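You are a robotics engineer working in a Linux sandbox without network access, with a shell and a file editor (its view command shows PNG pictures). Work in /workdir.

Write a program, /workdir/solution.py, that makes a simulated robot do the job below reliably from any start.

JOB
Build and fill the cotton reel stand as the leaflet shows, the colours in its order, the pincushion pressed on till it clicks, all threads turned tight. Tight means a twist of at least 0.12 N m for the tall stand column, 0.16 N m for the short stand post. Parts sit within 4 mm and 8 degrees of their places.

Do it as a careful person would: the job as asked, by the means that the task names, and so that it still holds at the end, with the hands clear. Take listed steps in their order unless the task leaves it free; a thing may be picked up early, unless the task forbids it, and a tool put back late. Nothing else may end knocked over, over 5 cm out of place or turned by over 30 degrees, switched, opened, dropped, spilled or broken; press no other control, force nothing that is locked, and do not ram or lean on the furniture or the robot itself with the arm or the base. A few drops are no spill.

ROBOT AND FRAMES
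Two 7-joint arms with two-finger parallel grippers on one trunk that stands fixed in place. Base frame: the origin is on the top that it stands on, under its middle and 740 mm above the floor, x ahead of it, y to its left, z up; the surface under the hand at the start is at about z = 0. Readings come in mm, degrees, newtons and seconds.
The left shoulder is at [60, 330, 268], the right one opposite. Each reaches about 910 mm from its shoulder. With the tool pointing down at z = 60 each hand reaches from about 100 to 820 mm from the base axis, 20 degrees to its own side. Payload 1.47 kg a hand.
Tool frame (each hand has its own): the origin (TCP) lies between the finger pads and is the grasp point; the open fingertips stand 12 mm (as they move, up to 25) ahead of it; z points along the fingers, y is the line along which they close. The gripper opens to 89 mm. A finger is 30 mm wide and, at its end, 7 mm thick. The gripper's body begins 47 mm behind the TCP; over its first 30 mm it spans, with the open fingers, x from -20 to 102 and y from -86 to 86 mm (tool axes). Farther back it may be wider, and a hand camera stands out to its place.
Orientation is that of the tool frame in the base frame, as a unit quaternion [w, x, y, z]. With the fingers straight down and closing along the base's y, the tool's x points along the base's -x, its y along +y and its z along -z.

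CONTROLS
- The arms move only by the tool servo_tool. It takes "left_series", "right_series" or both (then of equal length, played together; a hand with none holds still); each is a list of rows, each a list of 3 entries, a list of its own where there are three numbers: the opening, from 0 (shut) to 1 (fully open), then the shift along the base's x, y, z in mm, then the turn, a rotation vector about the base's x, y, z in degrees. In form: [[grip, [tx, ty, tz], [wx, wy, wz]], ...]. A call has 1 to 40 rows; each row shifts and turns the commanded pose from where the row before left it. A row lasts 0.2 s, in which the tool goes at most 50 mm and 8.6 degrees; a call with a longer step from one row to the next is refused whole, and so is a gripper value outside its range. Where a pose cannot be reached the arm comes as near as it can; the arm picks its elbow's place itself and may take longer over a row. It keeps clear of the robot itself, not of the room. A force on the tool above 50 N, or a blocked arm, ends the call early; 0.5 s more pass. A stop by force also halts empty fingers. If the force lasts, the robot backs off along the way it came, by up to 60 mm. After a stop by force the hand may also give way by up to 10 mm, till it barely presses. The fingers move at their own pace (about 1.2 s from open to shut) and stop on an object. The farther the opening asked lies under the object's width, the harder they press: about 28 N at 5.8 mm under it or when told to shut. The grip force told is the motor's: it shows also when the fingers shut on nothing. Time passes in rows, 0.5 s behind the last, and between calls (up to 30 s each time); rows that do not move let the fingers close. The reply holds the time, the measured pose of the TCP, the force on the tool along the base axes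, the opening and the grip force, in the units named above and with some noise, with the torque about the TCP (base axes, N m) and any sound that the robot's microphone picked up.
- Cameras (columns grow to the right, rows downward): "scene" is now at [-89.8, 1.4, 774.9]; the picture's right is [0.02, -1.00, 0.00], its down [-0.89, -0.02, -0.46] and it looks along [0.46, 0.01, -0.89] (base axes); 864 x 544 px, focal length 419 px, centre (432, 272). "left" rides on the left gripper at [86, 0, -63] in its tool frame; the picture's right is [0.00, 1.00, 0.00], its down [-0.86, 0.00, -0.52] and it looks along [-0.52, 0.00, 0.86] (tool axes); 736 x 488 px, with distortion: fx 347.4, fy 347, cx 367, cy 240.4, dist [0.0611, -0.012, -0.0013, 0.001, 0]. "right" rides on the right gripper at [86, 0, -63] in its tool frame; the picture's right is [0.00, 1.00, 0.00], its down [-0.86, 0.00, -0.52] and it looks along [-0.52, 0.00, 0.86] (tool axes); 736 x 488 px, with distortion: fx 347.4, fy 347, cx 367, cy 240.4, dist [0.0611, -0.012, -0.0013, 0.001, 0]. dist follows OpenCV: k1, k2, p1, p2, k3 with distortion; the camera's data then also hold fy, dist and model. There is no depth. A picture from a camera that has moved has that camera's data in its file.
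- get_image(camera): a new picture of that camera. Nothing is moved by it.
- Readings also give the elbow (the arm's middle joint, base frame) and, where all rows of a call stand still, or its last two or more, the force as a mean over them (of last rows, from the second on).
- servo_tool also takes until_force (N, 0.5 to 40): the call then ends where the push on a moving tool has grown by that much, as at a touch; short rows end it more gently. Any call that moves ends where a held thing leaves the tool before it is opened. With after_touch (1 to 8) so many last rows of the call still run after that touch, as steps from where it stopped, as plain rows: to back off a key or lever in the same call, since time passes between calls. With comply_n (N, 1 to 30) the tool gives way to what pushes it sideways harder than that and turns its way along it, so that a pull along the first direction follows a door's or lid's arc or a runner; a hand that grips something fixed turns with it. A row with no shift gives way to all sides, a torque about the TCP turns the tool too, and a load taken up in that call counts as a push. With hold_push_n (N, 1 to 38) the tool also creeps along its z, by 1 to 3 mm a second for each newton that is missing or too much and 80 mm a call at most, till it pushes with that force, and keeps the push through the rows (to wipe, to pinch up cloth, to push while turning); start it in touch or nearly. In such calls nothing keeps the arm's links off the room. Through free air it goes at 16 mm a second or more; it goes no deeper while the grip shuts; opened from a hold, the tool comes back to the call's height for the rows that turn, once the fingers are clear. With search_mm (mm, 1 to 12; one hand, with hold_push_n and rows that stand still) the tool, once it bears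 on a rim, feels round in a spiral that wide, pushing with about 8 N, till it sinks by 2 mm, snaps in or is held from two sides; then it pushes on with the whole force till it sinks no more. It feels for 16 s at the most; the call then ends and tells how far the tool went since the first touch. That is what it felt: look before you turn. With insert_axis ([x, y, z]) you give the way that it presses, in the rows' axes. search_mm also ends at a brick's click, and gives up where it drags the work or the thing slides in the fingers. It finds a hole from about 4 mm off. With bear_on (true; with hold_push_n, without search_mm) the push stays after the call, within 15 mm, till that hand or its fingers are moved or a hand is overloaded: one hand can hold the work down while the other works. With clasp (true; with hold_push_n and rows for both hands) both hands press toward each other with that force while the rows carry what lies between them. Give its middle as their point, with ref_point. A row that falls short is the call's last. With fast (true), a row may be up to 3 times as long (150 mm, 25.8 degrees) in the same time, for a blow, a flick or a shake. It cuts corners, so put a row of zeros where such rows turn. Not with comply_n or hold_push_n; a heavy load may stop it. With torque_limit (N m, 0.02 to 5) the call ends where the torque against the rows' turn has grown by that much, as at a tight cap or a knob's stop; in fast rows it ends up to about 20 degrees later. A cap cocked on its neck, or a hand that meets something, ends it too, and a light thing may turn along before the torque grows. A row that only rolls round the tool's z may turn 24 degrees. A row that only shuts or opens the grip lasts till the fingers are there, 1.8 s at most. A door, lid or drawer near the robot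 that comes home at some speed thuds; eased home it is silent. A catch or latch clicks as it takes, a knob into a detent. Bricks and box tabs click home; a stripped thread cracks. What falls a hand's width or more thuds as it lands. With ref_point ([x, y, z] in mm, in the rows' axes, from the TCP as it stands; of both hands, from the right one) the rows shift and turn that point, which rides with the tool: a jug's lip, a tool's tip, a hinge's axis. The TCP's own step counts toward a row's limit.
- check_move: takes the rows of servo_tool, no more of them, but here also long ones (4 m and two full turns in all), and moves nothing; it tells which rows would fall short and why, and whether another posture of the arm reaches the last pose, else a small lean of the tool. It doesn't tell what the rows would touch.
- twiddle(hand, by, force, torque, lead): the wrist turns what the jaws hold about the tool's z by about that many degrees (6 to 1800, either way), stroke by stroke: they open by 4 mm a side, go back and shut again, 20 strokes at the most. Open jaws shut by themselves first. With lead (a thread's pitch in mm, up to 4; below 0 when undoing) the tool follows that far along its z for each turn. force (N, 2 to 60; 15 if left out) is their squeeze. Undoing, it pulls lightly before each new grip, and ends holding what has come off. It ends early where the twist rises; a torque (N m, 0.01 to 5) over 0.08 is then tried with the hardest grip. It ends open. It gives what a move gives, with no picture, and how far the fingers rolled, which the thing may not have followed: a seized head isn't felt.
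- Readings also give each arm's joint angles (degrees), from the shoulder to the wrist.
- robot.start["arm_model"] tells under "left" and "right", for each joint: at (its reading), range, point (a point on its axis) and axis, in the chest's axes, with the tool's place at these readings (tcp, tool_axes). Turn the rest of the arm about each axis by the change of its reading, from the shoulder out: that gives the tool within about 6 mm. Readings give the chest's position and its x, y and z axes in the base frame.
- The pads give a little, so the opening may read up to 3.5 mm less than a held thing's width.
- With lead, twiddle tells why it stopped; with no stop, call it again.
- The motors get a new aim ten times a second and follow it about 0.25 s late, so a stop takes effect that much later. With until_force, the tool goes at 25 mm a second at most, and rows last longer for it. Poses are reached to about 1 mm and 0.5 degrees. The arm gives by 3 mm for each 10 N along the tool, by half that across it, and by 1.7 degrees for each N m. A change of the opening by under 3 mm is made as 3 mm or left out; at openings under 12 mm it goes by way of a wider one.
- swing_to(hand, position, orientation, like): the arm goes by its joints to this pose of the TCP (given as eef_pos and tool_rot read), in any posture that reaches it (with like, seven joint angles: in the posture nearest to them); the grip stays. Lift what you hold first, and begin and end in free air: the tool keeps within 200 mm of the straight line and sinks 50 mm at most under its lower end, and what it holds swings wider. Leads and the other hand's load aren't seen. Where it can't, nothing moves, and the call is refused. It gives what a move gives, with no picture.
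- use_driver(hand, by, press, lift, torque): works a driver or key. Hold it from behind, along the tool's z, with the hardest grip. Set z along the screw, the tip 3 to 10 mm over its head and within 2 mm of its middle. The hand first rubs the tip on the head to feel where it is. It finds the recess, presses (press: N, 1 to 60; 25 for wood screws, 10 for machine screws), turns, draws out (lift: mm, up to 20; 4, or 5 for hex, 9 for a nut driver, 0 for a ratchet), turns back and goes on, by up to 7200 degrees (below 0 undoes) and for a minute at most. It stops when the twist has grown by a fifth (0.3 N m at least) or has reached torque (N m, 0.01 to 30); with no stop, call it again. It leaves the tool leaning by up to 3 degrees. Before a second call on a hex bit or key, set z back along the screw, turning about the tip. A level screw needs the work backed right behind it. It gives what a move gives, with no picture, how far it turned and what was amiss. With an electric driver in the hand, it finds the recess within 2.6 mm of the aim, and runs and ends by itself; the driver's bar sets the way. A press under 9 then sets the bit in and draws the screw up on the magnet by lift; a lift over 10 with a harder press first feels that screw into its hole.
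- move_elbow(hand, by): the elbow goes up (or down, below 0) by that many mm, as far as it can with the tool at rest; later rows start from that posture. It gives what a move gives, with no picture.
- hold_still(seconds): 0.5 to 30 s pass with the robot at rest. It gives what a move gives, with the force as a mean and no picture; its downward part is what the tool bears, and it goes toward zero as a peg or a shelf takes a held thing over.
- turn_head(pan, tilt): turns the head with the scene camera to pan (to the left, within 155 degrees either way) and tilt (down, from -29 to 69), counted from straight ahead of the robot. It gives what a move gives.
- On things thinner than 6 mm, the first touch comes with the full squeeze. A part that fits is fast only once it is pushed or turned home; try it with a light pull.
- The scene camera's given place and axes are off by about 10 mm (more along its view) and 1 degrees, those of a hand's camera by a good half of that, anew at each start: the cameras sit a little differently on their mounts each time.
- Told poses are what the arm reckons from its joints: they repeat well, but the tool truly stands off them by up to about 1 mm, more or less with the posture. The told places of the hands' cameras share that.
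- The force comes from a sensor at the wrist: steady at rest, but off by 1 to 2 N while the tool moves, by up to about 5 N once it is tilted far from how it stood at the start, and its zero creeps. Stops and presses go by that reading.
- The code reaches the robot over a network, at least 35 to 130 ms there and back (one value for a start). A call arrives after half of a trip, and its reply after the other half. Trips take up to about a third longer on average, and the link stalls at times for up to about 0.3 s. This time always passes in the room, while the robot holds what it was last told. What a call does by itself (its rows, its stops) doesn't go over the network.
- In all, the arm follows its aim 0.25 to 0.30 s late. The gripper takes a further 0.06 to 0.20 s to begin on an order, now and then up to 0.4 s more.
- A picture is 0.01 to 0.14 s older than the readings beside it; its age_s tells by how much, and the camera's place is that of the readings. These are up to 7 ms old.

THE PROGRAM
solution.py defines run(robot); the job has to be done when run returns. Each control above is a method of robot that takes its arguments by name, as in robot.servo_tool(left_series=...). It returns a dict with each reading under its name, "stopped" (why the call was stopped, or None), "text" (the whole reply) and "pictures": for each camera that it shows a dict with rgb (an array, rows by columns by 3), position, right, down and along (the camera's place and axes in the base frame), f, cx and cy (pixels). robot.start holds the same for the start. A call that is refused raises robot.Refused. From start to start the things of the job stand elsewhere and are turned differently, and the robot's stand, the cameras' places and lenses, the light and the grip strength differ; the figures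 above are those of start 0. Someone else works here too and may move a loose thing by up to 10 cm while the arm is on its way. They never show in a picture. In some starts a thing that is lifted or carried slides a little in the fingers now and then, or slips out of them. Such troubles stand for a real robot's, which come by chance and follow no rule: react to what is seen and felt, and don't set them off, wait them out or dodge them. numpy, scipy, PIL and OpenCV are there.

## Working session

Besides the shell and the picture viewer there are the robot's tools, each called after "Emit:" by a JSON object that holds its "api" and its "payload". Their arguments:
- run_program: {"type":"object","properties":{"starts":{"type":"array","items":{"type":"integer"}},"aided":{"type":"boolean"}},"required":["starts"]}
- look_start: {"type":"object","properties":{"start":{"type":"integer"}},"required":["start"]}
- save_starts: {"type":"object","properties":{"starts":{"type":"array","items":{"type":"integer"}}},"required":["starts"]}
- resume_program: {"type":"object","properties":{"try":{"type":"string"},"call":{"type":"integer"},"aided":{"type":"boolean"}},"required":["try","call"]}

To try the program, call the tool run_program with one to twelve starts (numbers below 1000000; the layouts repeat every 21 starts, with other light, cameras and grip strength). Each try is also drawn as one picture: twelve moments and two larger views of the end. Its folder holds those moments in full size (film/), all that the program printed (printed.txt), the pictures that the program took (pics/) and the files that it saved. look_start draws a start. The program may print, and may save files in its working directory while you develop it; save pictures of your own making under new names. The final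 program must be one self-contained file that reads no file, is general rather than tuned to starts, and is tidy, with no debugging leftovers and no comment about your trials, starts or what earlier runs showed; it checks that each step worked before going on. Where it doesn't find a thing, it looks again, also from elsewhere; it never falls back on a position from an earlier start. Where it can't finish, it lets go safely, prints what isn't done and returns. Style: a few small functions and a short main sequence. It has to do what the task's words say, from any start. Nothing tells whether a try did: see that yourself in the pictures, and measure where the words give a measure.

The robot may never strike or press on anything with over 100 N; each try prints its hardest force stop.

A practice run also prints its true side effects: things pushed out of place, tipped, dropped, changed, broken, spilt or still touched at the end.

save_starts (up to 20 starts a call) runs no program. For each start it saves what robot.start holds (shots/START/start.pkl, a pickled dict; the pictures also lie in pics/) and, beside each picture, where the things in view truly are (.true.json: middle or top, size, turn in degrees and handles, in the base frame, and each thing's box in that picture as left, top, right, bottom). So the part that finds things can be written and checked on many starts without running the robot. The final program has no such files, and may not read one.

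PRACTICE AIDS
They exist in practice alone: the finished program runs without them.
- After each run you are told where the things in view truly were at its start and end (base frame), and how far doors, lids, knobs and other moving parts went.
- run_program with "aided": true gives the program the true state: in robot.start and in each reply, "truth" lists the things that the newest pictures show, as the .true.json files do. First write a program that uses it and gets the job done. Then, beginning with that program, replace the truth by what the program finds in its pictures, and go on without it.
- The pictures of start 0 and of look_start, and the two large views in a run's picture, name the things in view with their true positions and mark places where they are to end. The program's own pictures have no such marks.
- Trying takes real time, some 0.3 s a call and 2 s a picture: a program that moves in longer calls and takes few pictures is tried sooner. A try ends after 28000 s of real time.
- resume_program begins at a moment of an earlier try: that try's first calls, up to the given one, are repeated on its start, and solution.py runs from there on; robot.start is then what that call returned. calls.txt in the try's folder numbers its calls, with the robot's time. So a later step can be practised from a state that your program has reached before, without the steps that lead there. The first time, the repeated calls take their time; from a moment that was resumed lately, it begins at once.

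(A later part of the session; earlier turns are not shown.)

```bash
cd /workdir && ls -la . src dev runs && cat src/a_shapes.py
```

```text
.:
total 48
drwxr-xr-x  9 agent agent 4096 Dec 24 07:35 .
drwxr-xr-x 22 root  root  4096 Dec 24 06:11 ..
drwxr-xr-x  2 agent agent 4096 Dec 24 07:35 dev
drwxr-xr-x  2 agent agent 4096 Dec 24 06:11 pics
drwxr-xr-x 39 agent agent 4096 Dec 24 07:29 runs
drwxr-xr-x 22 agent agent 4096 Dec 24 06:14 shots
-rw-r--r--  1 agent agent 5428 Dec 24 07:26 solution.py
drwxr-xr-x  2 agent agent 4096 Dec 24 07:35 src
drwxr-xr-x  3 agent agent 4096 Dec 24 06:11 start0
drwxr-xr-x  2 agent agent 4096 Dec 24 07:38 tmp
-rw-r--r--  1 agent agent 2145 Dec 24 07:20 util.py

dev:
total 96
drwxr-xr-x 2 agent agent 4096 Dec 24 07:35 .
drwxr-xr-x 9 agent agent 4096 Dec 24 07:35 ..
-rw-r--r-- 1 agent agent 2035 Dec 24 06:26 cal0.py
-rw-r--r-- 1 agent agent 1338 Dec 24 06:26 cal1.py
-rw-r--r-- 1 agent agent 1652 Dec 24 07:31 cal2.py
-rw-r--r-- 1 agent agent  979 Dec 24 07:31 data.py
-rw-r--r-- 1 agent agent 1624 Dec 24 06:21 e1.py
-rw-r--r-- 1 agent agent 1000 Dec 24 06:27 e2.py
-rw-r--r-- 1 agent agent 1649 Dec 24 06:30 e3.py
-rw-r--r-- 1 agent agent 2049 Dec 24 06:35 e4.py
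-rw-r--r-- 1 agent agent 2529 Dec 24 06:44 e5.py
-rw-r--r-- 1 agent agent 1497 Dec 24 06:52 e6.py
-rw-r--r-- 1 agent agent  412 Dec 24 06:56 e7.py
-rw-r--r-- 1 agent agent 2346 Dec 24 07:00 e8.py
-rw-r--r-- 1 agent agent 2810 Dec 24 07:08 e9.py
-rw-r--r-- 1 agent agent  868 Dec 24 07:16 lay.py
-rw-r--r-- 1 agent agent 4005 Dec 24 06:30 m0.py
-rw-r--r-- 1 agent agent 2347 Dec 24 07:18 motion0.py
-rw-r--r-- 1 agent agent  734 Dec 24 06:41 prof.py
-rw-r--r-- 1 agent agent 2227 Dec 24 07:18 rec.py
-rw-r--r-- 1 agent agent 1635 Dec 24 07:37 t.py
-rw-r--r-- 1 agent agent 2778 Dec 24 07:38 tv.py
-rw-r--r-- 1 agent agent 1205 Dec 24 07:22 x_reach.py
-rw-r--r-- 1 agent agent  854 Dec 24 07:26 x_survey.py

runs:
total 156
drwxr-xr-x 39 agent agent 4096 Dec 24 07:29 .
drwxr-xr-x  9 agent agent 4096 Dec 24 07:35 ..
drwxr-xr-x  3 agent agent 4096 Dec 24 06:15 002_start1
drwxr-xr-x  4 agent agent 4096 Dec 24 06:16 003_start0
drwxr-xr-x  4 agent agent 4096 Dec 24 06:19 004_start0
drwxr-xr-x  4 agent agent 4096 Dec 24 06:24 005_start0
drwxr-xr-x  4 agent agent 4096 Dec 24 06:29 006_start0
drwxr-xr-x  4 agent agent 4096 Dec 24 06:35 007_start0
drwxr-xr-x  4 agent agent 4096 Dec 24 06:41 008_start0
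drwxr-xr-x  4 agent agent 4096 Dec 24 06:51 009_start0
drwxr-xr-x  4 agent agent 4096 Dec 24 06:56 010_start0
drwxr-xr-x  4 agent agent 4096 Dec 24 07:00 011_start0
drwxr-xr-x  4 agent agent 4096 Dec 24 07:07 012_start0
drwxr-xr-x  4 agent agent 4096 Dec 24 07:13 013_start0
drwxr-xr-x  4 agent agent 4096 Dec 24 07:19 014_start2
drwxr-xr-x  4 agent agent 4096 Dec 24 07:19 014_start5
drwxr-xr-x  4 agent agent 4096 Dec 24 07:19 014_start9
drwxr-xr-x  4 agent agent 4096 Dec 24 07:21 015_start2
drwxr-xr-x  4 agent agent 4096 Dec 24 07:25 016_start2
drwxr-xr-x  4 agent agent 4096 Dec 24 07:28 017_start21
drwxr-xr-x  4 agent agent 4096 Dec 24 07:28 017_start22
drwxr-xr-x  4 agent agent 4096 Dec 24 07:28 017_start23
drwxr-xr-x  4 agent agent 4096 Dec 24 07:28 017_start24
drwxr-xr-x  4 agent agent 4096 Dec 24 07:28 017_start25
drwxr-xr-x  4 agent agent 4096 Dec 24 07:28 017_start26
drwxr-xr-x  4 agent agent 4096 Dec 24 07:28 017_start27
drwxr-xr-x  4 agent agent 4096 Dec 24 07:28 017_start28
drwxr-xr-x  4 agent agent 4096 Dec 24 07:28 017_start29
drwxr-xr-x  4 agent agent 4096 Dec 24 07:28 017_start30
drwxr-xr-x  4 agent agent 4096 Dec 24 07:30 018_start31
drwxr-xr-x  4 agent agent 4096 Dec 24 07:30 018_start32
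drwxr-xr-x  4 agent agent 4096 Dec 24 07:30 018_start33
drwxr-xr-x  4 agent agent 4096 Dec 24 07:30 018_start34
drwxr-xr-x  4 agent agent 4096 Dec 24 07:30 018_start35
drwxr-xr-x  4 agent agent 4096 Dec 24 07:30 018_start36
drwxr-xr-x  4 agent agent 4096 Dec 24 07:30 018_start37
drwxr-xr-x  4 agent agent 4096 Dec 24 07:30 018_start38
drwxr-xr-x  4 agent agent 4096 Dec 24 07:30 018_start39
drwxr-xr-x  4 agent agent 4096 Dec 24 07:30 018_start40

src:
total 28
drwxr-xr-x 2 agent agent  4096 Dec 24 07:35 .
drwxr-xr-x 9 agent agent  4096 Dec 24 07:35 ..
-rw-r--r-- 1 agent agent  6278 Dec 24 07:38 a_shapes.py
-rw-r--r-- 1 agent agent 10471 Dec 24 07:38 b_vision.py
"""Builds and fills the cotton reel stand. Lengths are in mm and angles in degrees, in the base frame."""
from dataclasses import dataclass, field, replace

import cv2
import numpy as np
from scipy.optimize import least_squares
from scipy.spatial.transform import Rotation

X, Y, Z = np.eye(3)
STILL = np.zeros(3)


def wrap(angle, period=360):
    return (angle + period / 2) % period - period / 2


def heading(angle):
    angle = np.radians(angle)
    return np.stack([np.cos(angle), np.sin(angle), 0 * angle], -1)


def bearing(v):
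    return np.degrees(np.arctan2(v[1], v[0]))


def unit(v):
    return v / (np.linalg.norm(v, axis=-1, keepdims=True) + 1e-9)


def apart(p, q):
    """Distance as seen from above."""
    return np.linalg.norm((p - q)[..., :2], axis=-1)


def turn(vector):
    return Rotation.from_rotvec(vector, degrees=True).as_matrix()


def turn_between(start, end):
    return Rotation.from_matrix(end @ start.T).as_rotvec(degrees=True)


def rotation_of(quaternion):
    return Rotation.from_quat(np.roll(quaternion, -1)).as_matrix()


def circle(z, r, n):
    return r * heading(np.arange(n) * 360 / n) + z * Z


# ---------------------------------------------------------------- what the things are like

# Darkest and lightest brightness, then red over green and yellow over blue: logarithms, relative to the table.
PAINTS = {
    "green": (-1.0, -0.1, -0.38, 0.25), "blue": (-1.0, -0.1, -0.30, -0.50),
    "yellow": (-0.7, 0.2, 0.17, 0.91), "red": (-1.0, -0.1, 0.73, 0.45),
    "white": (0.25, 0.9, 0.03, 0.05), "pink": (-0.6, 0.3, 0.41, 0.10),
    "crimson": (-1.0, -0.2, 0.75, 0.30), "walnut": (-1.1, -0.3, 0.30, 0.38),
    "iron": (-0.9, -0.25, -0.18, 0.01), "beech": (-0.25, 0.2, 0.21, 0.41), "brass": (-1.0, 0.5, 0.22, 0.85),
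}
FOOT_TOP, HOLE_CIRCLE, PLATE_CIRCLE = 20, 64, 32.5
CORNERS = heading(45 + 90 * np.arange(4))
SLOTS = np.outer([-51, -17, 17, 51], X)


class Shape:
    """Turned bodies side by side. Each is (place, profile, rims), with profile and rims as (height, radius)."""

    def __init__(self, *bodies, spots):
        self.bodies = [(place, *np.array(profile, float).T) for place, profile, _ in bodies]
        self.height = max(z[-1] for _, z, _ in self.bodies)
        self.radius = max(np.linalg.norm(place) + r.max() for place, _, r in self.bodies)
        self.spots = np.vstack([circle(z, r, 12) for z, r in spots])
        self.halo = np.vstack([circle(z, self.radius + 7, 12) for z, _ in spots])
        rims, skin = [], []
        for place, _, circles in bodies:
            for z, r in circles:
                ring = circle(0, r, int(np.clip(2.5 * r, 16, 80)))
                rims.append(np.stack([place + ring + z * Z, np.cross(Z, unit(ring))]))
        for place, zs, rs in self.bodies:
            for z in np.arange(zs[0] + 1, zs[-1], 2.5):
                low, r, high = np.interp([z - 0.5, z, z + 0.5], zs, rs)
                skin.append(np.stack([place + circle(z, r, 36), unit(circle(low - high, 1, 36))]))
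        self.rim, self.tangent = np.hstack(rims)
        self.skin, self.normal = np.hstack(skin)


def rod(radius, low, high, place=STILL):
    return place, [(low, radius), (high - 1, radius), (high, radius - 0.8)], [(low, radius), (high - 0.7, radius)]


def reel(radius, height, bore):
    body = STILL, [(0, radius), (height, radius)], [(0, radius), (height, radius), (height, bore)]
    return Shape(body, spots=[(height, 0.66 * radius)])


FOOT = Shape((STILL, [(0, 87), (10, 87), (10.1, 84), (FOOT_TOP, 84)], [(0, 87), (10, 87), (FOOT_TOP, 84)]),
             *[(HOLE_CIRCLE * c, [(19, 1), (19.1, 1)], [(FOOT_TOP, 3.9), (FOOT_TOP, 6.6)]) for c in CORNERS],
             spots=[(FOOT_TOP, 45), (FOOT_TOP, 76)])
COLUMN = Shape((STILL, [(0, 17.8), (7, 17.8), (25, 10.3), (35, 13), (45, 10.3), (52, 12.9), (85, 12.9)],
                [(0.5, 17.8), (84.5, 12.9)]), rod(4.1, 85, 122), spots=[(10, 9), (45, 7), (80, 9)])
PIN = Shape(rod(3.35, 0.7, 64), spots=[(30, 1.5), (45, 1.5), (60, 1.5)])
PLATE = Shape((STILL, [(0, 45), (8, 45), (8.1, 13.4), (26, 13.4)], [(0, 45), (8, 45), (26, 13.4), (26, 4.6)]),
              *[rod(2.6, 8, 42, PLATE_CIRCLE * c) for c in CORNERS], spots=[(8, 22), (8, 39)])
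POST = Shape((STILL, [(0, 12.5), (10, 12.5), (20, 10.5), (26, 12.5), (52, 12.5)], [(0, 12.5), (52, 12.5)]),
             rod(3.8, 52, 61), spots=[(8, 8), (28, 8), (48, 8)])
CUSHION = Shape((STILL, [(0, 21), (12, 21), (13, 19.5), (19, 21.5), (25, 20.5), (31, 16), (35, 9), (37, 1)],
                 [(0, 21)]), spots=[(24, 14), (33, 6)])
BLOCK = Shape(*[rod(3.35, 22, 69, slot) for slot in SLOTS], spots=[(22, 10)])
BLOCK.spots = np.array([(x, y, 22) for x in range(-63, 64, 14) for y in (-14, 14)])
BLOCK.halo = np.array([(x, y, 11) for x in (-85, -30, 30, 85) for y in (-34, 34)] + [(-85, 0, 11), (85, 0, 11)])
ARM_BASE = Shape((STILL, [(0, 63), (10, 63), (11, 46), (330, 46)], [(0, 63)]), spots=[(10, 55)])
LARGE_REEL, SMALL_REEL = reel(15.8, 42, 4.3), reel(11.5, 28, 3.6)


@dataclass(eq=False)
class Thing:
    name: str
    shape: Shape
    paint: str
    grasp: float = 0    # height of the grasp point over its underside
    width: float = 0    # its width there
    p: np.ndarray = None    # middle of its underside
    R: np.ndarray = field(default_factory=lambda: np.eye(3))

    def at(self, p, R=None):
        return replace(self, p=p, R=self.R if R is None else R)

    def world(self, points):
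        return self.p + points @ self.R.T

    def contains(self, points):
        local = (points - self.p) @ self.R
        return np.any([apart(local, place) < np.interp(local[..., 2], z, r, 0, 0) - 0.2
                       for place, z, r in self.shape.bodies], 0)


def hand_boxes(width):
    """The hand as boxes (x from, to; |y| from, to; z from, to) in the tool frame, the fingers first."""
    gap = width / 2
    tip = np.sqrt(55 ** 2 - (gap - 9) ** 2) - 30
    return [(-16, 16, gap, gap + 7, tip - 42, tip), (-9, 9, gap, gap + 13, tip - 42, tip - 9),
            (-14, 14, gap, gap + 18, tip - 72, tip - 42), (-7, 7, gap, gap + 32, tip - 72, tip - 50),
            (-7, 7, gap, 53 + 0.4 * width, -80, tip - 62), (-26, 26, 0, 50, -80, -47), (-38, 38, 0, 52, -130, -80),
            (-58, -35, 0, 16, -124, -78), (38, 80, 0, 8, -120, -92), (72, 112, 0, 22, -102, -55)]
```

```bash
cd /workdir && cat src/b_vision.py && cat dev/motion0.py dev/rec.py dev/x_survey.py
```

```text
# ---------------------------------------------------------------- seeing

def tints_of(logs):
    """Brightness and hue of each pixel relative to the grey table around it."""
    tints = cv2.transform(logs, np.float32([[1 / 3, 1 / 3, 1 / 3], [1, -1, 0], [0.5, 0.5, -1]]))
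    small = cv2.resize(tints, None, fx=0.125, fy=0.125, interpolation=cv2.INTER_AREA)
    pale = (np.hypot(small[..., 1], small[..., 2]) < 0.3) & (small[..., 0] > np.percentile(small[..., 0], 50))
    grey = np.median(small[pale], 0) if pale.any() else np.float32([5, 0, 0])
    off = small - grey
    table = np.float32((np.hypot(off[..., 1], off[..., 2]) < 0.12) & (off[..., 0] > -0.5))[..., None]
    light = cv2.GaussianBlur(off * table, (0, 0), 5) / (cv2.GaussianBlur(table, (0, 0), 5)[..., None] + 0.02)
    return tints - grey - cv2.resize(light, tints.shape[1::-1])


def edges_of(logs):
    """Strength of the colour edges, as vectors at twice the angle of their normals."""
    dx, dy = (cv2.Sobel(logs, -1, *order, scale=1 / 8) for order in ((1, 0), (0, 1)))
    edges = np.dstack([(dx * dx - dy * dy).mean(2), 2 * (dx * dy).mean(2)])
    strength = np.sqrt(np.linalg.norm(edges, axis=2, keepdims=True)) + 1e-6
    return edges / (strength * (strength + 0.06))


def likeness(tints, paint):
    dark, light, red, yellow = PAINTS[paint]
    hue = np.hypot(tints[..., 1] - red, tints[..., 2] - yellow) / (0.06 + 0.13 * np.hypot(red, yellow))
    shade = (tints[..., 0] - np.clip(tints[..., 0], dark, light)) / 0.1
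    return np.exp(-(hue ** 2 + shade ** 2) / 2)


class View:
    """A picture of a hand's camera, with where it was taken from."""

    def __init__(self, arm, picture):
        self.arm, self.width = arm, arm.width
        self.p, self.R = arm.p, arm.R
        self.focal, self.centre = np.array([picture["f"], picture["fy"]]), np.array([picture["cx"], picture["cy"]])
        self.dist = picture["dist"]
        logs = np.log(cv2.GaussianBlur(np.float32(picture["rgb"]), (0, 0), 0.7) + 12)
        self.tints, self.edges = tints_of(logs), edges_of(logs)
        self.soft_edges = cv2.GaussianBlur(self.edges, (0, 0), 2.5)
        self.mount(arm.mount)
        self.mask_fingers()

    def mount(self, error):
        self.eye = self.p + self.R @ (self.arm.eye + error[:3])
        self.axes = self.R @ self.arm.axes @ turn(error[3:])

    def mask_fingers(self):
        clear = np.ones(self.tints.shape[:2], np.uint8)
        for x0, x1, y0, y1, z0, z1 in hand_boxes(self.width)[:6]:
            for side in (-1, 1):
                corners = np.array([(x, side * y, z) for x in (x0, x1) for y in (y0, y1) for z in (z0, z1)])
                cv2.fillConvexPoly(clear, cv2.convexHull(np.int32(self.pixels(self.p + corners @ self.R.T))), 0)
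        self.clear = np.float32(cv2.erode(clear, np.ones((7, 7)), borderValue=0))

    def pixels(self, points):
        local = (points - self.eye) @ self.axes
        depth = np.maximum(local[..., 2], 10)
        x, y = local[..., 0] / depth, local[..., 1] / depth
        k1, k2, p1, p2, _ = self.dist
        r2 = np.minimum(x * x + y * y, 3)
        scale = 1 + r2 * (k1 + k2 * r2) + 2 * (p1 * y + p2 * x)
        return np.stack([x * scale + p2 * r2, y * scale + p1 * r2], -1) * self.focal + self.centre

    def read(self, layer, points):
        """The layer's values where a table of points is seen; zero outside the picture."""
        return cv2.remap(layer, np.float32(self.pixels(points)), None, cv2.INTER_LINEAR)

    def shows(self, points, things=()):
        """Which of the points are in the picture, and behind neither the fingers nor these things."""
        seen = self.read(self.clear, points[None])[0] > 0.99
        rays = points + np.geomspace(1.5, 150, 28)[:, None, None] * unit(self.eye - points)
        for thing in things:
            if apart(rays, thing.world(thing.shape.height / 2 * Z)).min() < thing.shape.radius + thing.shape.height:
                seen &= ~thing.contains(rays).any(0)
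        return seen

    def outline(self, thing, others):
        """Points on the thing's visible edges, and the edges expected there."""
        shape = thing.shape
        ray = unit((self.eye - thing.p) @ thing.R - shape.skin)
        grazed = np.abs((ray * shape.normal).sum(1)) < 0.087 * apart(ray, STILL)
        points = thing.world(np.vstack([shape.rim, shape.skin[grazed]]))
        along = np.vstack([shape.tangent, np.cross(shape.normal, ray)[grazed]]) @ thing.R.T
        dx, dy = unit(self.pixels(points + along) - self.pixels(points)).T
        seen = self.shows(points, [thing, *others])
        return points[seen], np.stack([dy * dy - dx * dx, -2 * dx * dy], 1)[seen]


def fit(thing, views, shifts, turns=(), others=(), bias=0.02):
    """Moves the thing by at most these shifts and turns, till its edges and its colour agree with the views.

    Returns it as moved, and the agreement of edges and of colour, each from 0 to 1."""
    pivot = thing.world(thing.grasp * Z)
    moves = np.array([[*s, *STILL] for s in shifts] + [[*STILL, *t] for t in turns])
    spots, halo = thing.world(thing.shape.spots), thing.world(thing.shape.halo)
    clues = [(view, *view.outline(thing, others), spots[view.shows(spots, others)]) for view in views]
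    clues = [clue for clue in clues if len(clue[1]) > 15 and len(clue[3])]
    if not clues:
        return thing, 0, 0

    def moved(points, tries):
        move = tries @ moves
        return pivot + move[:, None, :3] + (points - pivot) @ turn(-move[:, 3:])

    def agreement(tries, soft=False):
        edge, colour = [], []
        for view, points, expected, inner in clues:
            edge.append((view.read(view.soft_edges if soft else view.edges, moved(points, tries)) * expected).sum(2))
            inside, around = (likeness(view.read(view.tints, moved(p, tries)), thing.paint) for p in (inner, halo))
            colour.append(inside - 0.7 * around.mean(1, keepdims=True))
        return np.hstack(edge).mean(1), np.hstack(colour).mean(1)

    chance = np.random.default_rng(0)
    tries = chance.uniform(-1, 1, (100 * len(moves) ** 2, len(moves)))
    for step in range(9):
        edge, colour = agreement(tries, soft=step < 2)
        best = tries[np.argsort(bias * (tries ** 2).sum(1) - edge - 0.4 * 0.7 ** step * colour)[:12]]
        spread = np.cov(best.T, bias=True) + (0.06 * 0.6 ** step) ** 2 * np.eye(len(moves))
        tries = np.vstack([best, chance.multivariate_normal(best[:3].mean(0), spread, 30 * len(moves)).clip(-1, 1)])
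    (edge,), (colour,) = agreement(best[:1])
    return thing.at(moved(thing.p[None], best[:1])[0, 0], turn((best[0] @ moves)[3:]) @ thing.R), edge, colour


def nearest_views(thing, views, count, others=()):
    spots = thing.world(thing.shape.spots)
    worth = [view.shows(spots, others).mean() ** 2 / np.linalg.norm(view.eye - thing.p) for view in views]
    return [views[k] for k in np.argsort(worth)[::-1][:count] if worth[k] > 0]


def candidates(thing, views, region, others, count):
    """The places in the region where the views agree best on the thing's colour, away from the others."""
    (x0, x1), (y0, y1) = region
    grid = np.mgrid[x0:x1:4, y0:y1:4, 0:1].transpose(1, 2, 3, 0)[:, :, 0].astype(float)
    votes, weights = 0, 1e-6
    for view in views:
        for z in np.unique(thing.shape.spots[:, 2]):
            weight = view.read(view.clear, grid + z * Z) / ((grid - view.eye) ** 2).sum(2)
            votes = votes + weight * likeness(view.read(view.tints, grid + z * Z), thing.paint)
            weights = weights + weight
    near, wide = (cv2.GaussianBlur(votes / weights, (0, 0), thing.shape.radius / k) for k in (8, 3))
    votes = near - 1.5 * wide if thing.shape.radius < 25 else near
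    for other in others:
        votes[apart(grid, other.p) < (25 if other.shape is BLOCK else other.shape.radius) + 6] = 0
    for _ in range(count):
        place = grid[np.unravel_index(votes.argmax(), votes.shape)]
        if votes.max() > 0.01:
            yield place
        votes[apart(grid, place) < thing.shape.radius + 14] = 0


def detect(thing, views, region, others, count=4):
    """The thing where it stands in the region, and how well it fits there."""
    yaws = {FOOT: range(0, 90, 15), PLATE: range(0, 90, 15), BLOCK: range(0, 180, 15)}.get(thing.shape, [0])
    turns = [10 * Z] if len(yaws) > 1 else []
    found = []
    for place in candidates(thing, views, region, others, count if len(yaws) == 1 else 2):
        near = nearest_views(thing.at(place), views, 3, others)
        found += [fit(thing.at(place, turn(yaw * Z)), near, [14 * X, 14 * Y], turns, others) for yaw in yaws]
    if not found:
        return thing, 0, 0
    best = max(found, key=lambda f: f[1] + 0.5 * f[2])[0]
    return fit(best, nearest_views(best, views, 4, others), [4 * X, 4 * Y], turns, others)


def calibrate(arm, views, foot):
    """Works out how the arm's camera sits on its mount, from the brass rings of the foot as seen from all round."""
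    patch = np.mgrid[-30:30.1:0.25, -30:30.1:0.25, 0:1].transpose(1, 2, 3, 0)[:, :, 0]
    ring = cv2.GaussianBlur(np.float32(np.abs(apart(patch[84:-84, 84:-84], STILL) - 5.3) < 1.3), (0, 0), 1.5)

    def rings(guess):
        for view in views:
            view.mount(guess[3:])
        return foot.at(foot.p + [*guess[:2], 0], turn(guess[2] * Z) @ foot.R).world(HOLE_CIRCLE * CORNERS + FOOT_TOP * Z)

    def misfit(guess):
        places = rings(guess)
        return np.concatenate([view.pixels(places[k]) - pixel for view, k, pixel in seen] + [guess[3:] / 60])

    guess = np.r_[STILL, arm.mount]
    for crop in (slice(None), slice(64, -64)):
        seen = []
        for k, place in enumerate(rings(guess)):
            for view in views:
                yellow = view.read(view.tints, place + patch[crop, crop])[..., 2].clip(-0.1, 0.7)
                match = cv2.matchTemplate(yellow, ring, cv2.TM_CCOEFF_NORMED)
                peak = np.array(np.unravel_index(match.argmax(), match.shape))
                if match.max() > 0.6 and view.shows(place + circle(0, 9, 8)).all():
                    seen.append((view, k, view.pixels(place + [*(peak - len(match) // 2) / 4, 0])))
        if len(seen) < 8:
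            return None
        result = least_squares(misfit, guess, loss="cauchy", f_scale=2 if crop.start is None else 0.4)
        guess = result.x
    arm.mount = guess[3:]
    arm.dbg = len(seen), np.median(np.abs(result.fun))
    return foot.at(foot.p + [*guess[:2], 0], turn(guess[2] * Z) @ foot.R)
import cv2
import numpy as np
from scipy.spatial.transform import Rotation

STILL = np.zeros(3)
def wrap(a): return (a + 180) % 360 - 180
def heading(a): return np.array([np.cos(np.radians(a)), np.sin(np.radians(a))])
def bearing(v): return np.degrees(np.arctan2(v[1], v[0]))
def rotation_of(q): return Rotation.from_quat([*q[1:], q[0]]).as_matrix()
def tool(yaw, pitch=0):
    return Rotation.from_euler("ZY", [yaw, -pitch], degrees=True).as_matrix() @ np.diag([-1., 1, -1])

class Arm:
    def __init__(self, robot, hand):
        self.robot, self.hand = robot, hand
        self.base = np.array(robot.start["arm_model"][hand]["point"][0][:2])
        self.side = np.sign(self.base[1])
        self.opening = 1.0
        self.read(robot.start)
    def read(self, reply):
        self.reply = reply
        self.p = np.array(reply[self.hand + "_eef_pos"])
        self.R = rotation_of(reply[self.hand + "_tool_rot"])
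        self.width = reply[self.hand + "_grip_width"]
        return reply["stopped"]
    def rows(self, rows, **options):
        rows = [[float(self.opening), list(map(float, d)), list(map(float, w))] for d, w in rows]
        for k in range(0, len(rows), 40):
            stopped = self.read(self.robot.servo_tool(**{self.hand + "_series": rows[k:k + 40]}, **options))
            if stopped: return stopped
    def line(self, p, R=None, step=45, **options):
        d = p - self.p
        w = STILL if R is None else Rotation.from_matrix(R @ self.R.T).as_rotvec(degrees=True)
        n = int(max(np.linalg.norm(d) / step, np.linalg.norm(w) / 8)) + 1
        return self.rows([(d / n, w / n)] * n, **options)
    def swing(self, p, R):
        az = bearing(p[:2] - self.base)
        roll = wrap(bearing(R[:2, 1]) + 90 - az)
        like = [-self.side * az, -15, 0, 120, 0, 75, self.side * roll]
        q = np.roll(Rotation.from_matrix(R).as_quat(), 1)
        return self.read(self.robot.swing_to(hand=self.hand, position=list(map(float, p)), orientation=list(map(float, q)), like=list(map(float, like))))
    def out(self, az, radius, z, roll=0, pitch=0):
        return np.array([*(self.base + radius * heading(az)), z]), tool(az + 180 + roll, pitch)
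    def park(self):
        self.swing(*self.out(75 * self.side, 420, 320))
    def look(self):
        return self.robot.get_image(camera=self.hand)
def run(robot): pass


# ---------------------------------------------------------------- dev recorder
import pickle as _pk, builtins as _bi, time as _time
np.set_printoptions(suppress=True, linewidth=220, precision=1)
_log = open("log.txt", "w", buffering=1)
def dbg(*a): _bi.print(*a, file=_log)
def print(*a): _bi.print(*a); dbg("PRINT", *a)
class _Rec:
    def __init__(s, robot):
        s._r = robot; s.start = robot.start; s.Refused = robot.Refused; s.n = 0; s.last = dict(robot.start); s.truth = robot.start.get('truth'); s.tag = ''
    def __getattr__(s, name):
        f = getattr(s._r, name)
        def call(**k):
            try: r = f(**k)
            except s.Refused as e:
                dbg('   REFUSED', name, str(e)[:300]); raise
            s.n += 1
            if name == 'get_image':
                h = k['camera']; pic = dict(r['pictures'][h]); s.truth = r.get('truth')
                if h != 'scene':
                    pic.update(p=np.array(s.last[h + '_eef_pos']), R=rotation_of(s.last[h + '_tool_rot']), w=s.last[h + '_grip_width'], hand=h)
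                pic['truth'] = s.truth; pic['png'] = cv2.imencode('.png', pic.pop('rgb'))[1].tobytes()
                _pk.dump(pic, open(f'v{s.n:04d}_{h[0]}{s.tag}.pkl', 'wb')); dbg(f'   #{s.n} image {h}')
            elif name == 'check_move':
                dbg(f'   #{s.n} check', r['text'][:200].replace('\n', ' '))
            else:
                s.last = r; h = k.get('hand') or ('left' if 'left_series' in k else 'right')
                x = {a: b for a, b in k.items() if not a.endswith('series') and a not in ('hand', 'orientation', 'like', 'position')}
                dbg(f"   #{s.n} t{r['clock']:.0f} {name[:5]} {h[0]}", np.array(r[h + '_eef_pos']), 'f', np.array(r[h + '_ft_force']), 'tz %.2f' % r[h + '_torque'][2], 'w', r[h + '_grip_width'],
                    x or '', r['stopped'] or '', r.get('heard') or '', np.round(r[h + '_joint angles']).astype(int) if name == 'swing_to' else '')
            return r
        return call
_run = run
def run(robot):
    t = _time.time(); dbg('wall start', _time.strftime('%H:%M:%S'))
    try: (globals().get('experiment') or _run)(_Rec(robot))
    finally: dbg('wall', _time.time() - t, 'cpu', _time.process_time())
def experiment(robot):
    L,R=Arm(robot,'left'),Arm(robot,'right')
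    T=list(robot.start['truth'])
    robot.tag='_s'
    for a,azs in ((R,[35]),(L,[-60,-12,35])):
        for az in azs:
            a.swing(*a.out(az*a.side,410,330,0,-15)); a.look(); T+=robot.truth
    L.park()
    for az in (-12,-60):
        R.swing(*R.out(az*R.side,410,330,0,-15)); R.look(); T+=robot.truth
    c=np.array([t for t in T if 'foot' in t['name']][0]['centre'][:2])
    robot.tag='_c'
    for a in (R,L):
        d=c-a.base; az=bearing(d); r=np.clip(np.linalg.norm(d),240,530)
        a.swing(*a.out(az,r,300,-110))
        for roll,z,pitch in ((-110,280,0),(-55,170,0),(0,260,-20),(0,170,0),(55,170,0),(110,170,0),(110,280,0)):
            a.line(*a.out(az,r,z,roll,pitch)); a.look(); T+=robot.truth
        if a is R: a.park()
    _pk.dump(T,open('truth.pkl','wb'))
```

```bash
cd /workdir && cat dev/tv.py dev/data.py util.py
```

```text
import sys,time; sys.path.insert(0,'/workdir/dev')
import data
from util import grid
exec(open('/workdir/src/a_shapes.py').read()+open('/workdir/src/b_vision.py').read())
np.set_printoptions(suppress=True,linewidth=220,precision=2)
class FA:
    def __init__(s): s.mount=np.zeros(6);s.eye=np.array([86,0,-63.]);s.axes=np.array([[0,1,0],[-.8557,0,-.5174],[-.5174,0,.8557]]).T
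def mk(arm,p):
    arm.p,arm.R,arm.width=p['p'],p['R'],p['w'];v=View(arm,p);v.rgb=p['rgb'];v.file=p['file'];return v
def kit():
    T=[Thing('block',BLOCK,'beech'),Thing('plate',PLATE,'walnut',35,26.7),Thing('column',COLUMN,'walnut',80,25.5),Thing('cushion',CUSHION,'crimson',28,42)]
    T+=[Thing(c,LARGE_REEL,c,44,31.6) for c in ('green','blue','yellow','red')]+[Thing('post',POST,'walnut',52,24.9)]
    return T+[Thing(c,SMALL_REEL,c,34,22.9) for c in ('pink','pink','white','white')]
def show(view,things,others=(),scale=2):
    im=cv2.resize(view.rgb,None,fx=scale,fy=scale,interpolation=cv2.INTER_CUBIC)
    for t in things:
        pts,_=view.outline(t,[o for o in [*things,*others] if o is not t])
        for u in view.pixels(pts): cv2.circle(im,tuple(np.int32(((u+.5)*scale-.5)*16)),12,(0,255,255),-1,cv2.LINE_AA,4)
    return im
def scene(s,verbose=True):
    t0=time.time();A={'left':FA(),'right':FA()};P=data.pics(s);V=[mk(A[p['hand']],p) for p in P];T=data.truth(s);t1=time.time()
    foot,e,c=detect(Thing('foot',FOOT,'iron'),V[:6],((60,480),(-450,450)),[])
    F=[t for t in T if t[0]=='foot'][0]
    err=lambda f:np.r_[f.p[:2]-F[1],wrap(bearing(f.R[:,0])-F[2],90)].round(1)
    line=f'{s} foot {err(foot)} {e:.2f} {c:.2f}'
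    for h in ('right','left'):
        f2=calibrate(A[h],[v for v in V if v.arm is A[h]],foot)
        if f2 is None: print(line,'CAL FAIL');return
        foot=f2;line+=f' {err(foot)} {A[h].dbg[0]} {A[h].dbg[1]:.2f}'
    for v in V: v.mount(v.arm.mount);v.mask_fingers()
    if verbose: print(line,f'{t1-t0:.1f}s {time.time()-t1:.1f}s')
    return V,foot,T
if __name__=='__main__':
  for s in map(int,sys.argv[1:]):
    r=scene(s)
    if not r: continue
    V,foot,T=r;known=[foot]+[Thing('base',ARM_BASE,'white',p=np.array([60,y,0.])) for y in (-330,330)];line='   ';t0=time.time()
    for t in kit():
        t,e,c=detect(t,V,((-40,570),(foot.p[1]-480,foot.p[1]+480)),known)
        if t.p is None: line+=f' {t.name} NONE';continue
        known.append(t);n={LARGE_REEL:'large',SMALL_REEL:'small'}.get(t.shape,t.name)
        D=[(np.hypot(*(t.p[:2]-u[1])),u) for u in T if u[0]==n]
        d,u=min(D,key=lambda d:d[0]) if D else (-1,None)
        y=f'/{wrap(bearing(t.R[:,0])-u[2],90):.0f}d' if u and n in('block','plate') else ''
        line+=f" {t.name[:3]} {'!!' if d>3 else ''}{d:.1f}{y}({e*100:.0f},{c*100:.0f})"
    print(line,f'{time.time()-t0:.0f}s')
import sys; sys.path.insert(0,'/workdir'); sys.path.insert(0,'/workdir/dev')
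from util import *
import os
SH={'iron stand foot':'foot','brass reel pin':'pin','large cotton reel':'large','upper tier plate':'plate','small cotton reel':'small','tall stand column':'column','short stand post':'post','pincushion':'cushion','pin block':'block','reel stand leaflet':'leaflet'}
STARTS=range(21,41)
def folder(s): return glob.glob(f'/workdir/runs/01[78]_start{s}')[0]
def truth(s):
    T=[]
    for t in pickle.load(open(folder(s)+'/truth.pkl','rb')):
        if t['name'] in SH and not any(np.hypot(*(np.array(t['centre'][:2])-u[1]))<5 and u[0]==SH[t['name']] for u in T): T.append((SH[t['name']],np.array(t['centre'][:2]),t['yaw']))
    return sorted(T,key=lambda t:t[0])
def pics(s,tag='*'): return loadv(folder(s)+f'/v*_{tag}.pkl')
from cal0 import cam
_C=pickle.load(open('/workdir/tmp/cal2.pkl','rb'))
def calpics(s,tag='*'): return [cam(p,_C[s,p['hand']],1) for p in pics(s,tag)]
import numpy as np, cv2, pickle, json
def proj(p,X):
    X=np.asarray(X,float); R=np.array([p['right'],p['down'],p['along']])
    c=(X-p['position'])@R.T; x=c[...,0]/c[...,2]; y=c[...,1]/c[...,2]
    k1,k2,p1,p2,k3=p.get('dist',np.zeros(5)); r2=x*x+y*y; k=1+k1*r2+k2*r2*r2
    xd=x*k+2*p1*x*y+p2*(r2+2*x*x); yd=y*k+p1*(r2+2*y*y)+2*p2*x*y
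    return np.stack([p['f']*xd+p['cx'],p.get('fy',p['f'])*yd+p['cy']],-1)
import glob
def load(pat):
    return [dict(pickle.load(open(f,'rb')),file=f) for f in sorted(glob.glob(pat))]
def grid(ims,n,name,scale=1):
    h=max(i.shape[0] for i in ims);w=max(i.shape[1] for i in ims)
    ims=[np.pad(i,((0,h-i.shape[0]),(0,w-i.shape[1]),(0,0))) for i in ims]
    while len(ims)%n: ims.append(np.zeros_like(ims[0]))
    im=np.vstack([np.hstack(ims[k:k+n]) for k in range(0,len(ims),n)])
    if scale!=1: im=cv2.resize(im,None,fx=scale,fy=scale,interpolation=cv2.INTER_AREA if scale<1 else cv2.INTER_CUBIC)
    cv2.imwrite(name,im[...,::-1])
def plane(p,o,u,v,ur,vr,res):
    U,V=np.meshgrid(np.arange(*ur,res),np.arange(vr[1],vr[0],-res))
    X=np.array(o)+U[...,None]*np.array(u)+V[...,None]*np.array(v)
    m=proj(p,X).astype(np.float32)
    return cv2.remap(p['rgb'],m[...,0],m[...,1],cv2.INTER_CUBIC)
def rulers(im,ur,vr,res,step=10):
    im=im.copy();o=im.copy()
    for u in range(int(np.ceil(ur[0]/step))*step,int(ur[1]),step):
        x=int(round((u-ur[0])/res));cv2.line(o,(x,0),(x,im.shape[0]),(0,255,255),1)
    for v in range(int(np.ceil(vr[0]/step))*step,int(vr[1]),step):
        y=int(round((vr[1]-v)/res));cv2.line(o,(0,y),(im.shape[1],y),(0,255,255),1)
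    im=cv2.addWeighted(im,.7,o,.3,0)
    for u in range(int(np.ceil(ur[0]/step))*step,int(ur[1]),step):
        cv2.putText(im,str(u),(int((u-ur[0])/res)+1,10),0,.33,(255,255,0),1)
    for v in range(int(np.ceil(vr[0]/step))*step,int(vr[1]),step):
        cv2.putText(im,str(v),(1,int((vr[1]-v)/res)-1),0,.33,(255,255,0),1)
    return im
def loadv(pat):
    out=[]
    for f in sorted(glob.glob(pat)):
        p=pickle.load(open(f,'rb'));p['rgb']=cv2.imdecode(np.frombuffer(p.pop('png'),np.uint8),1);p['file']=f;out.append(p)
    return out
```

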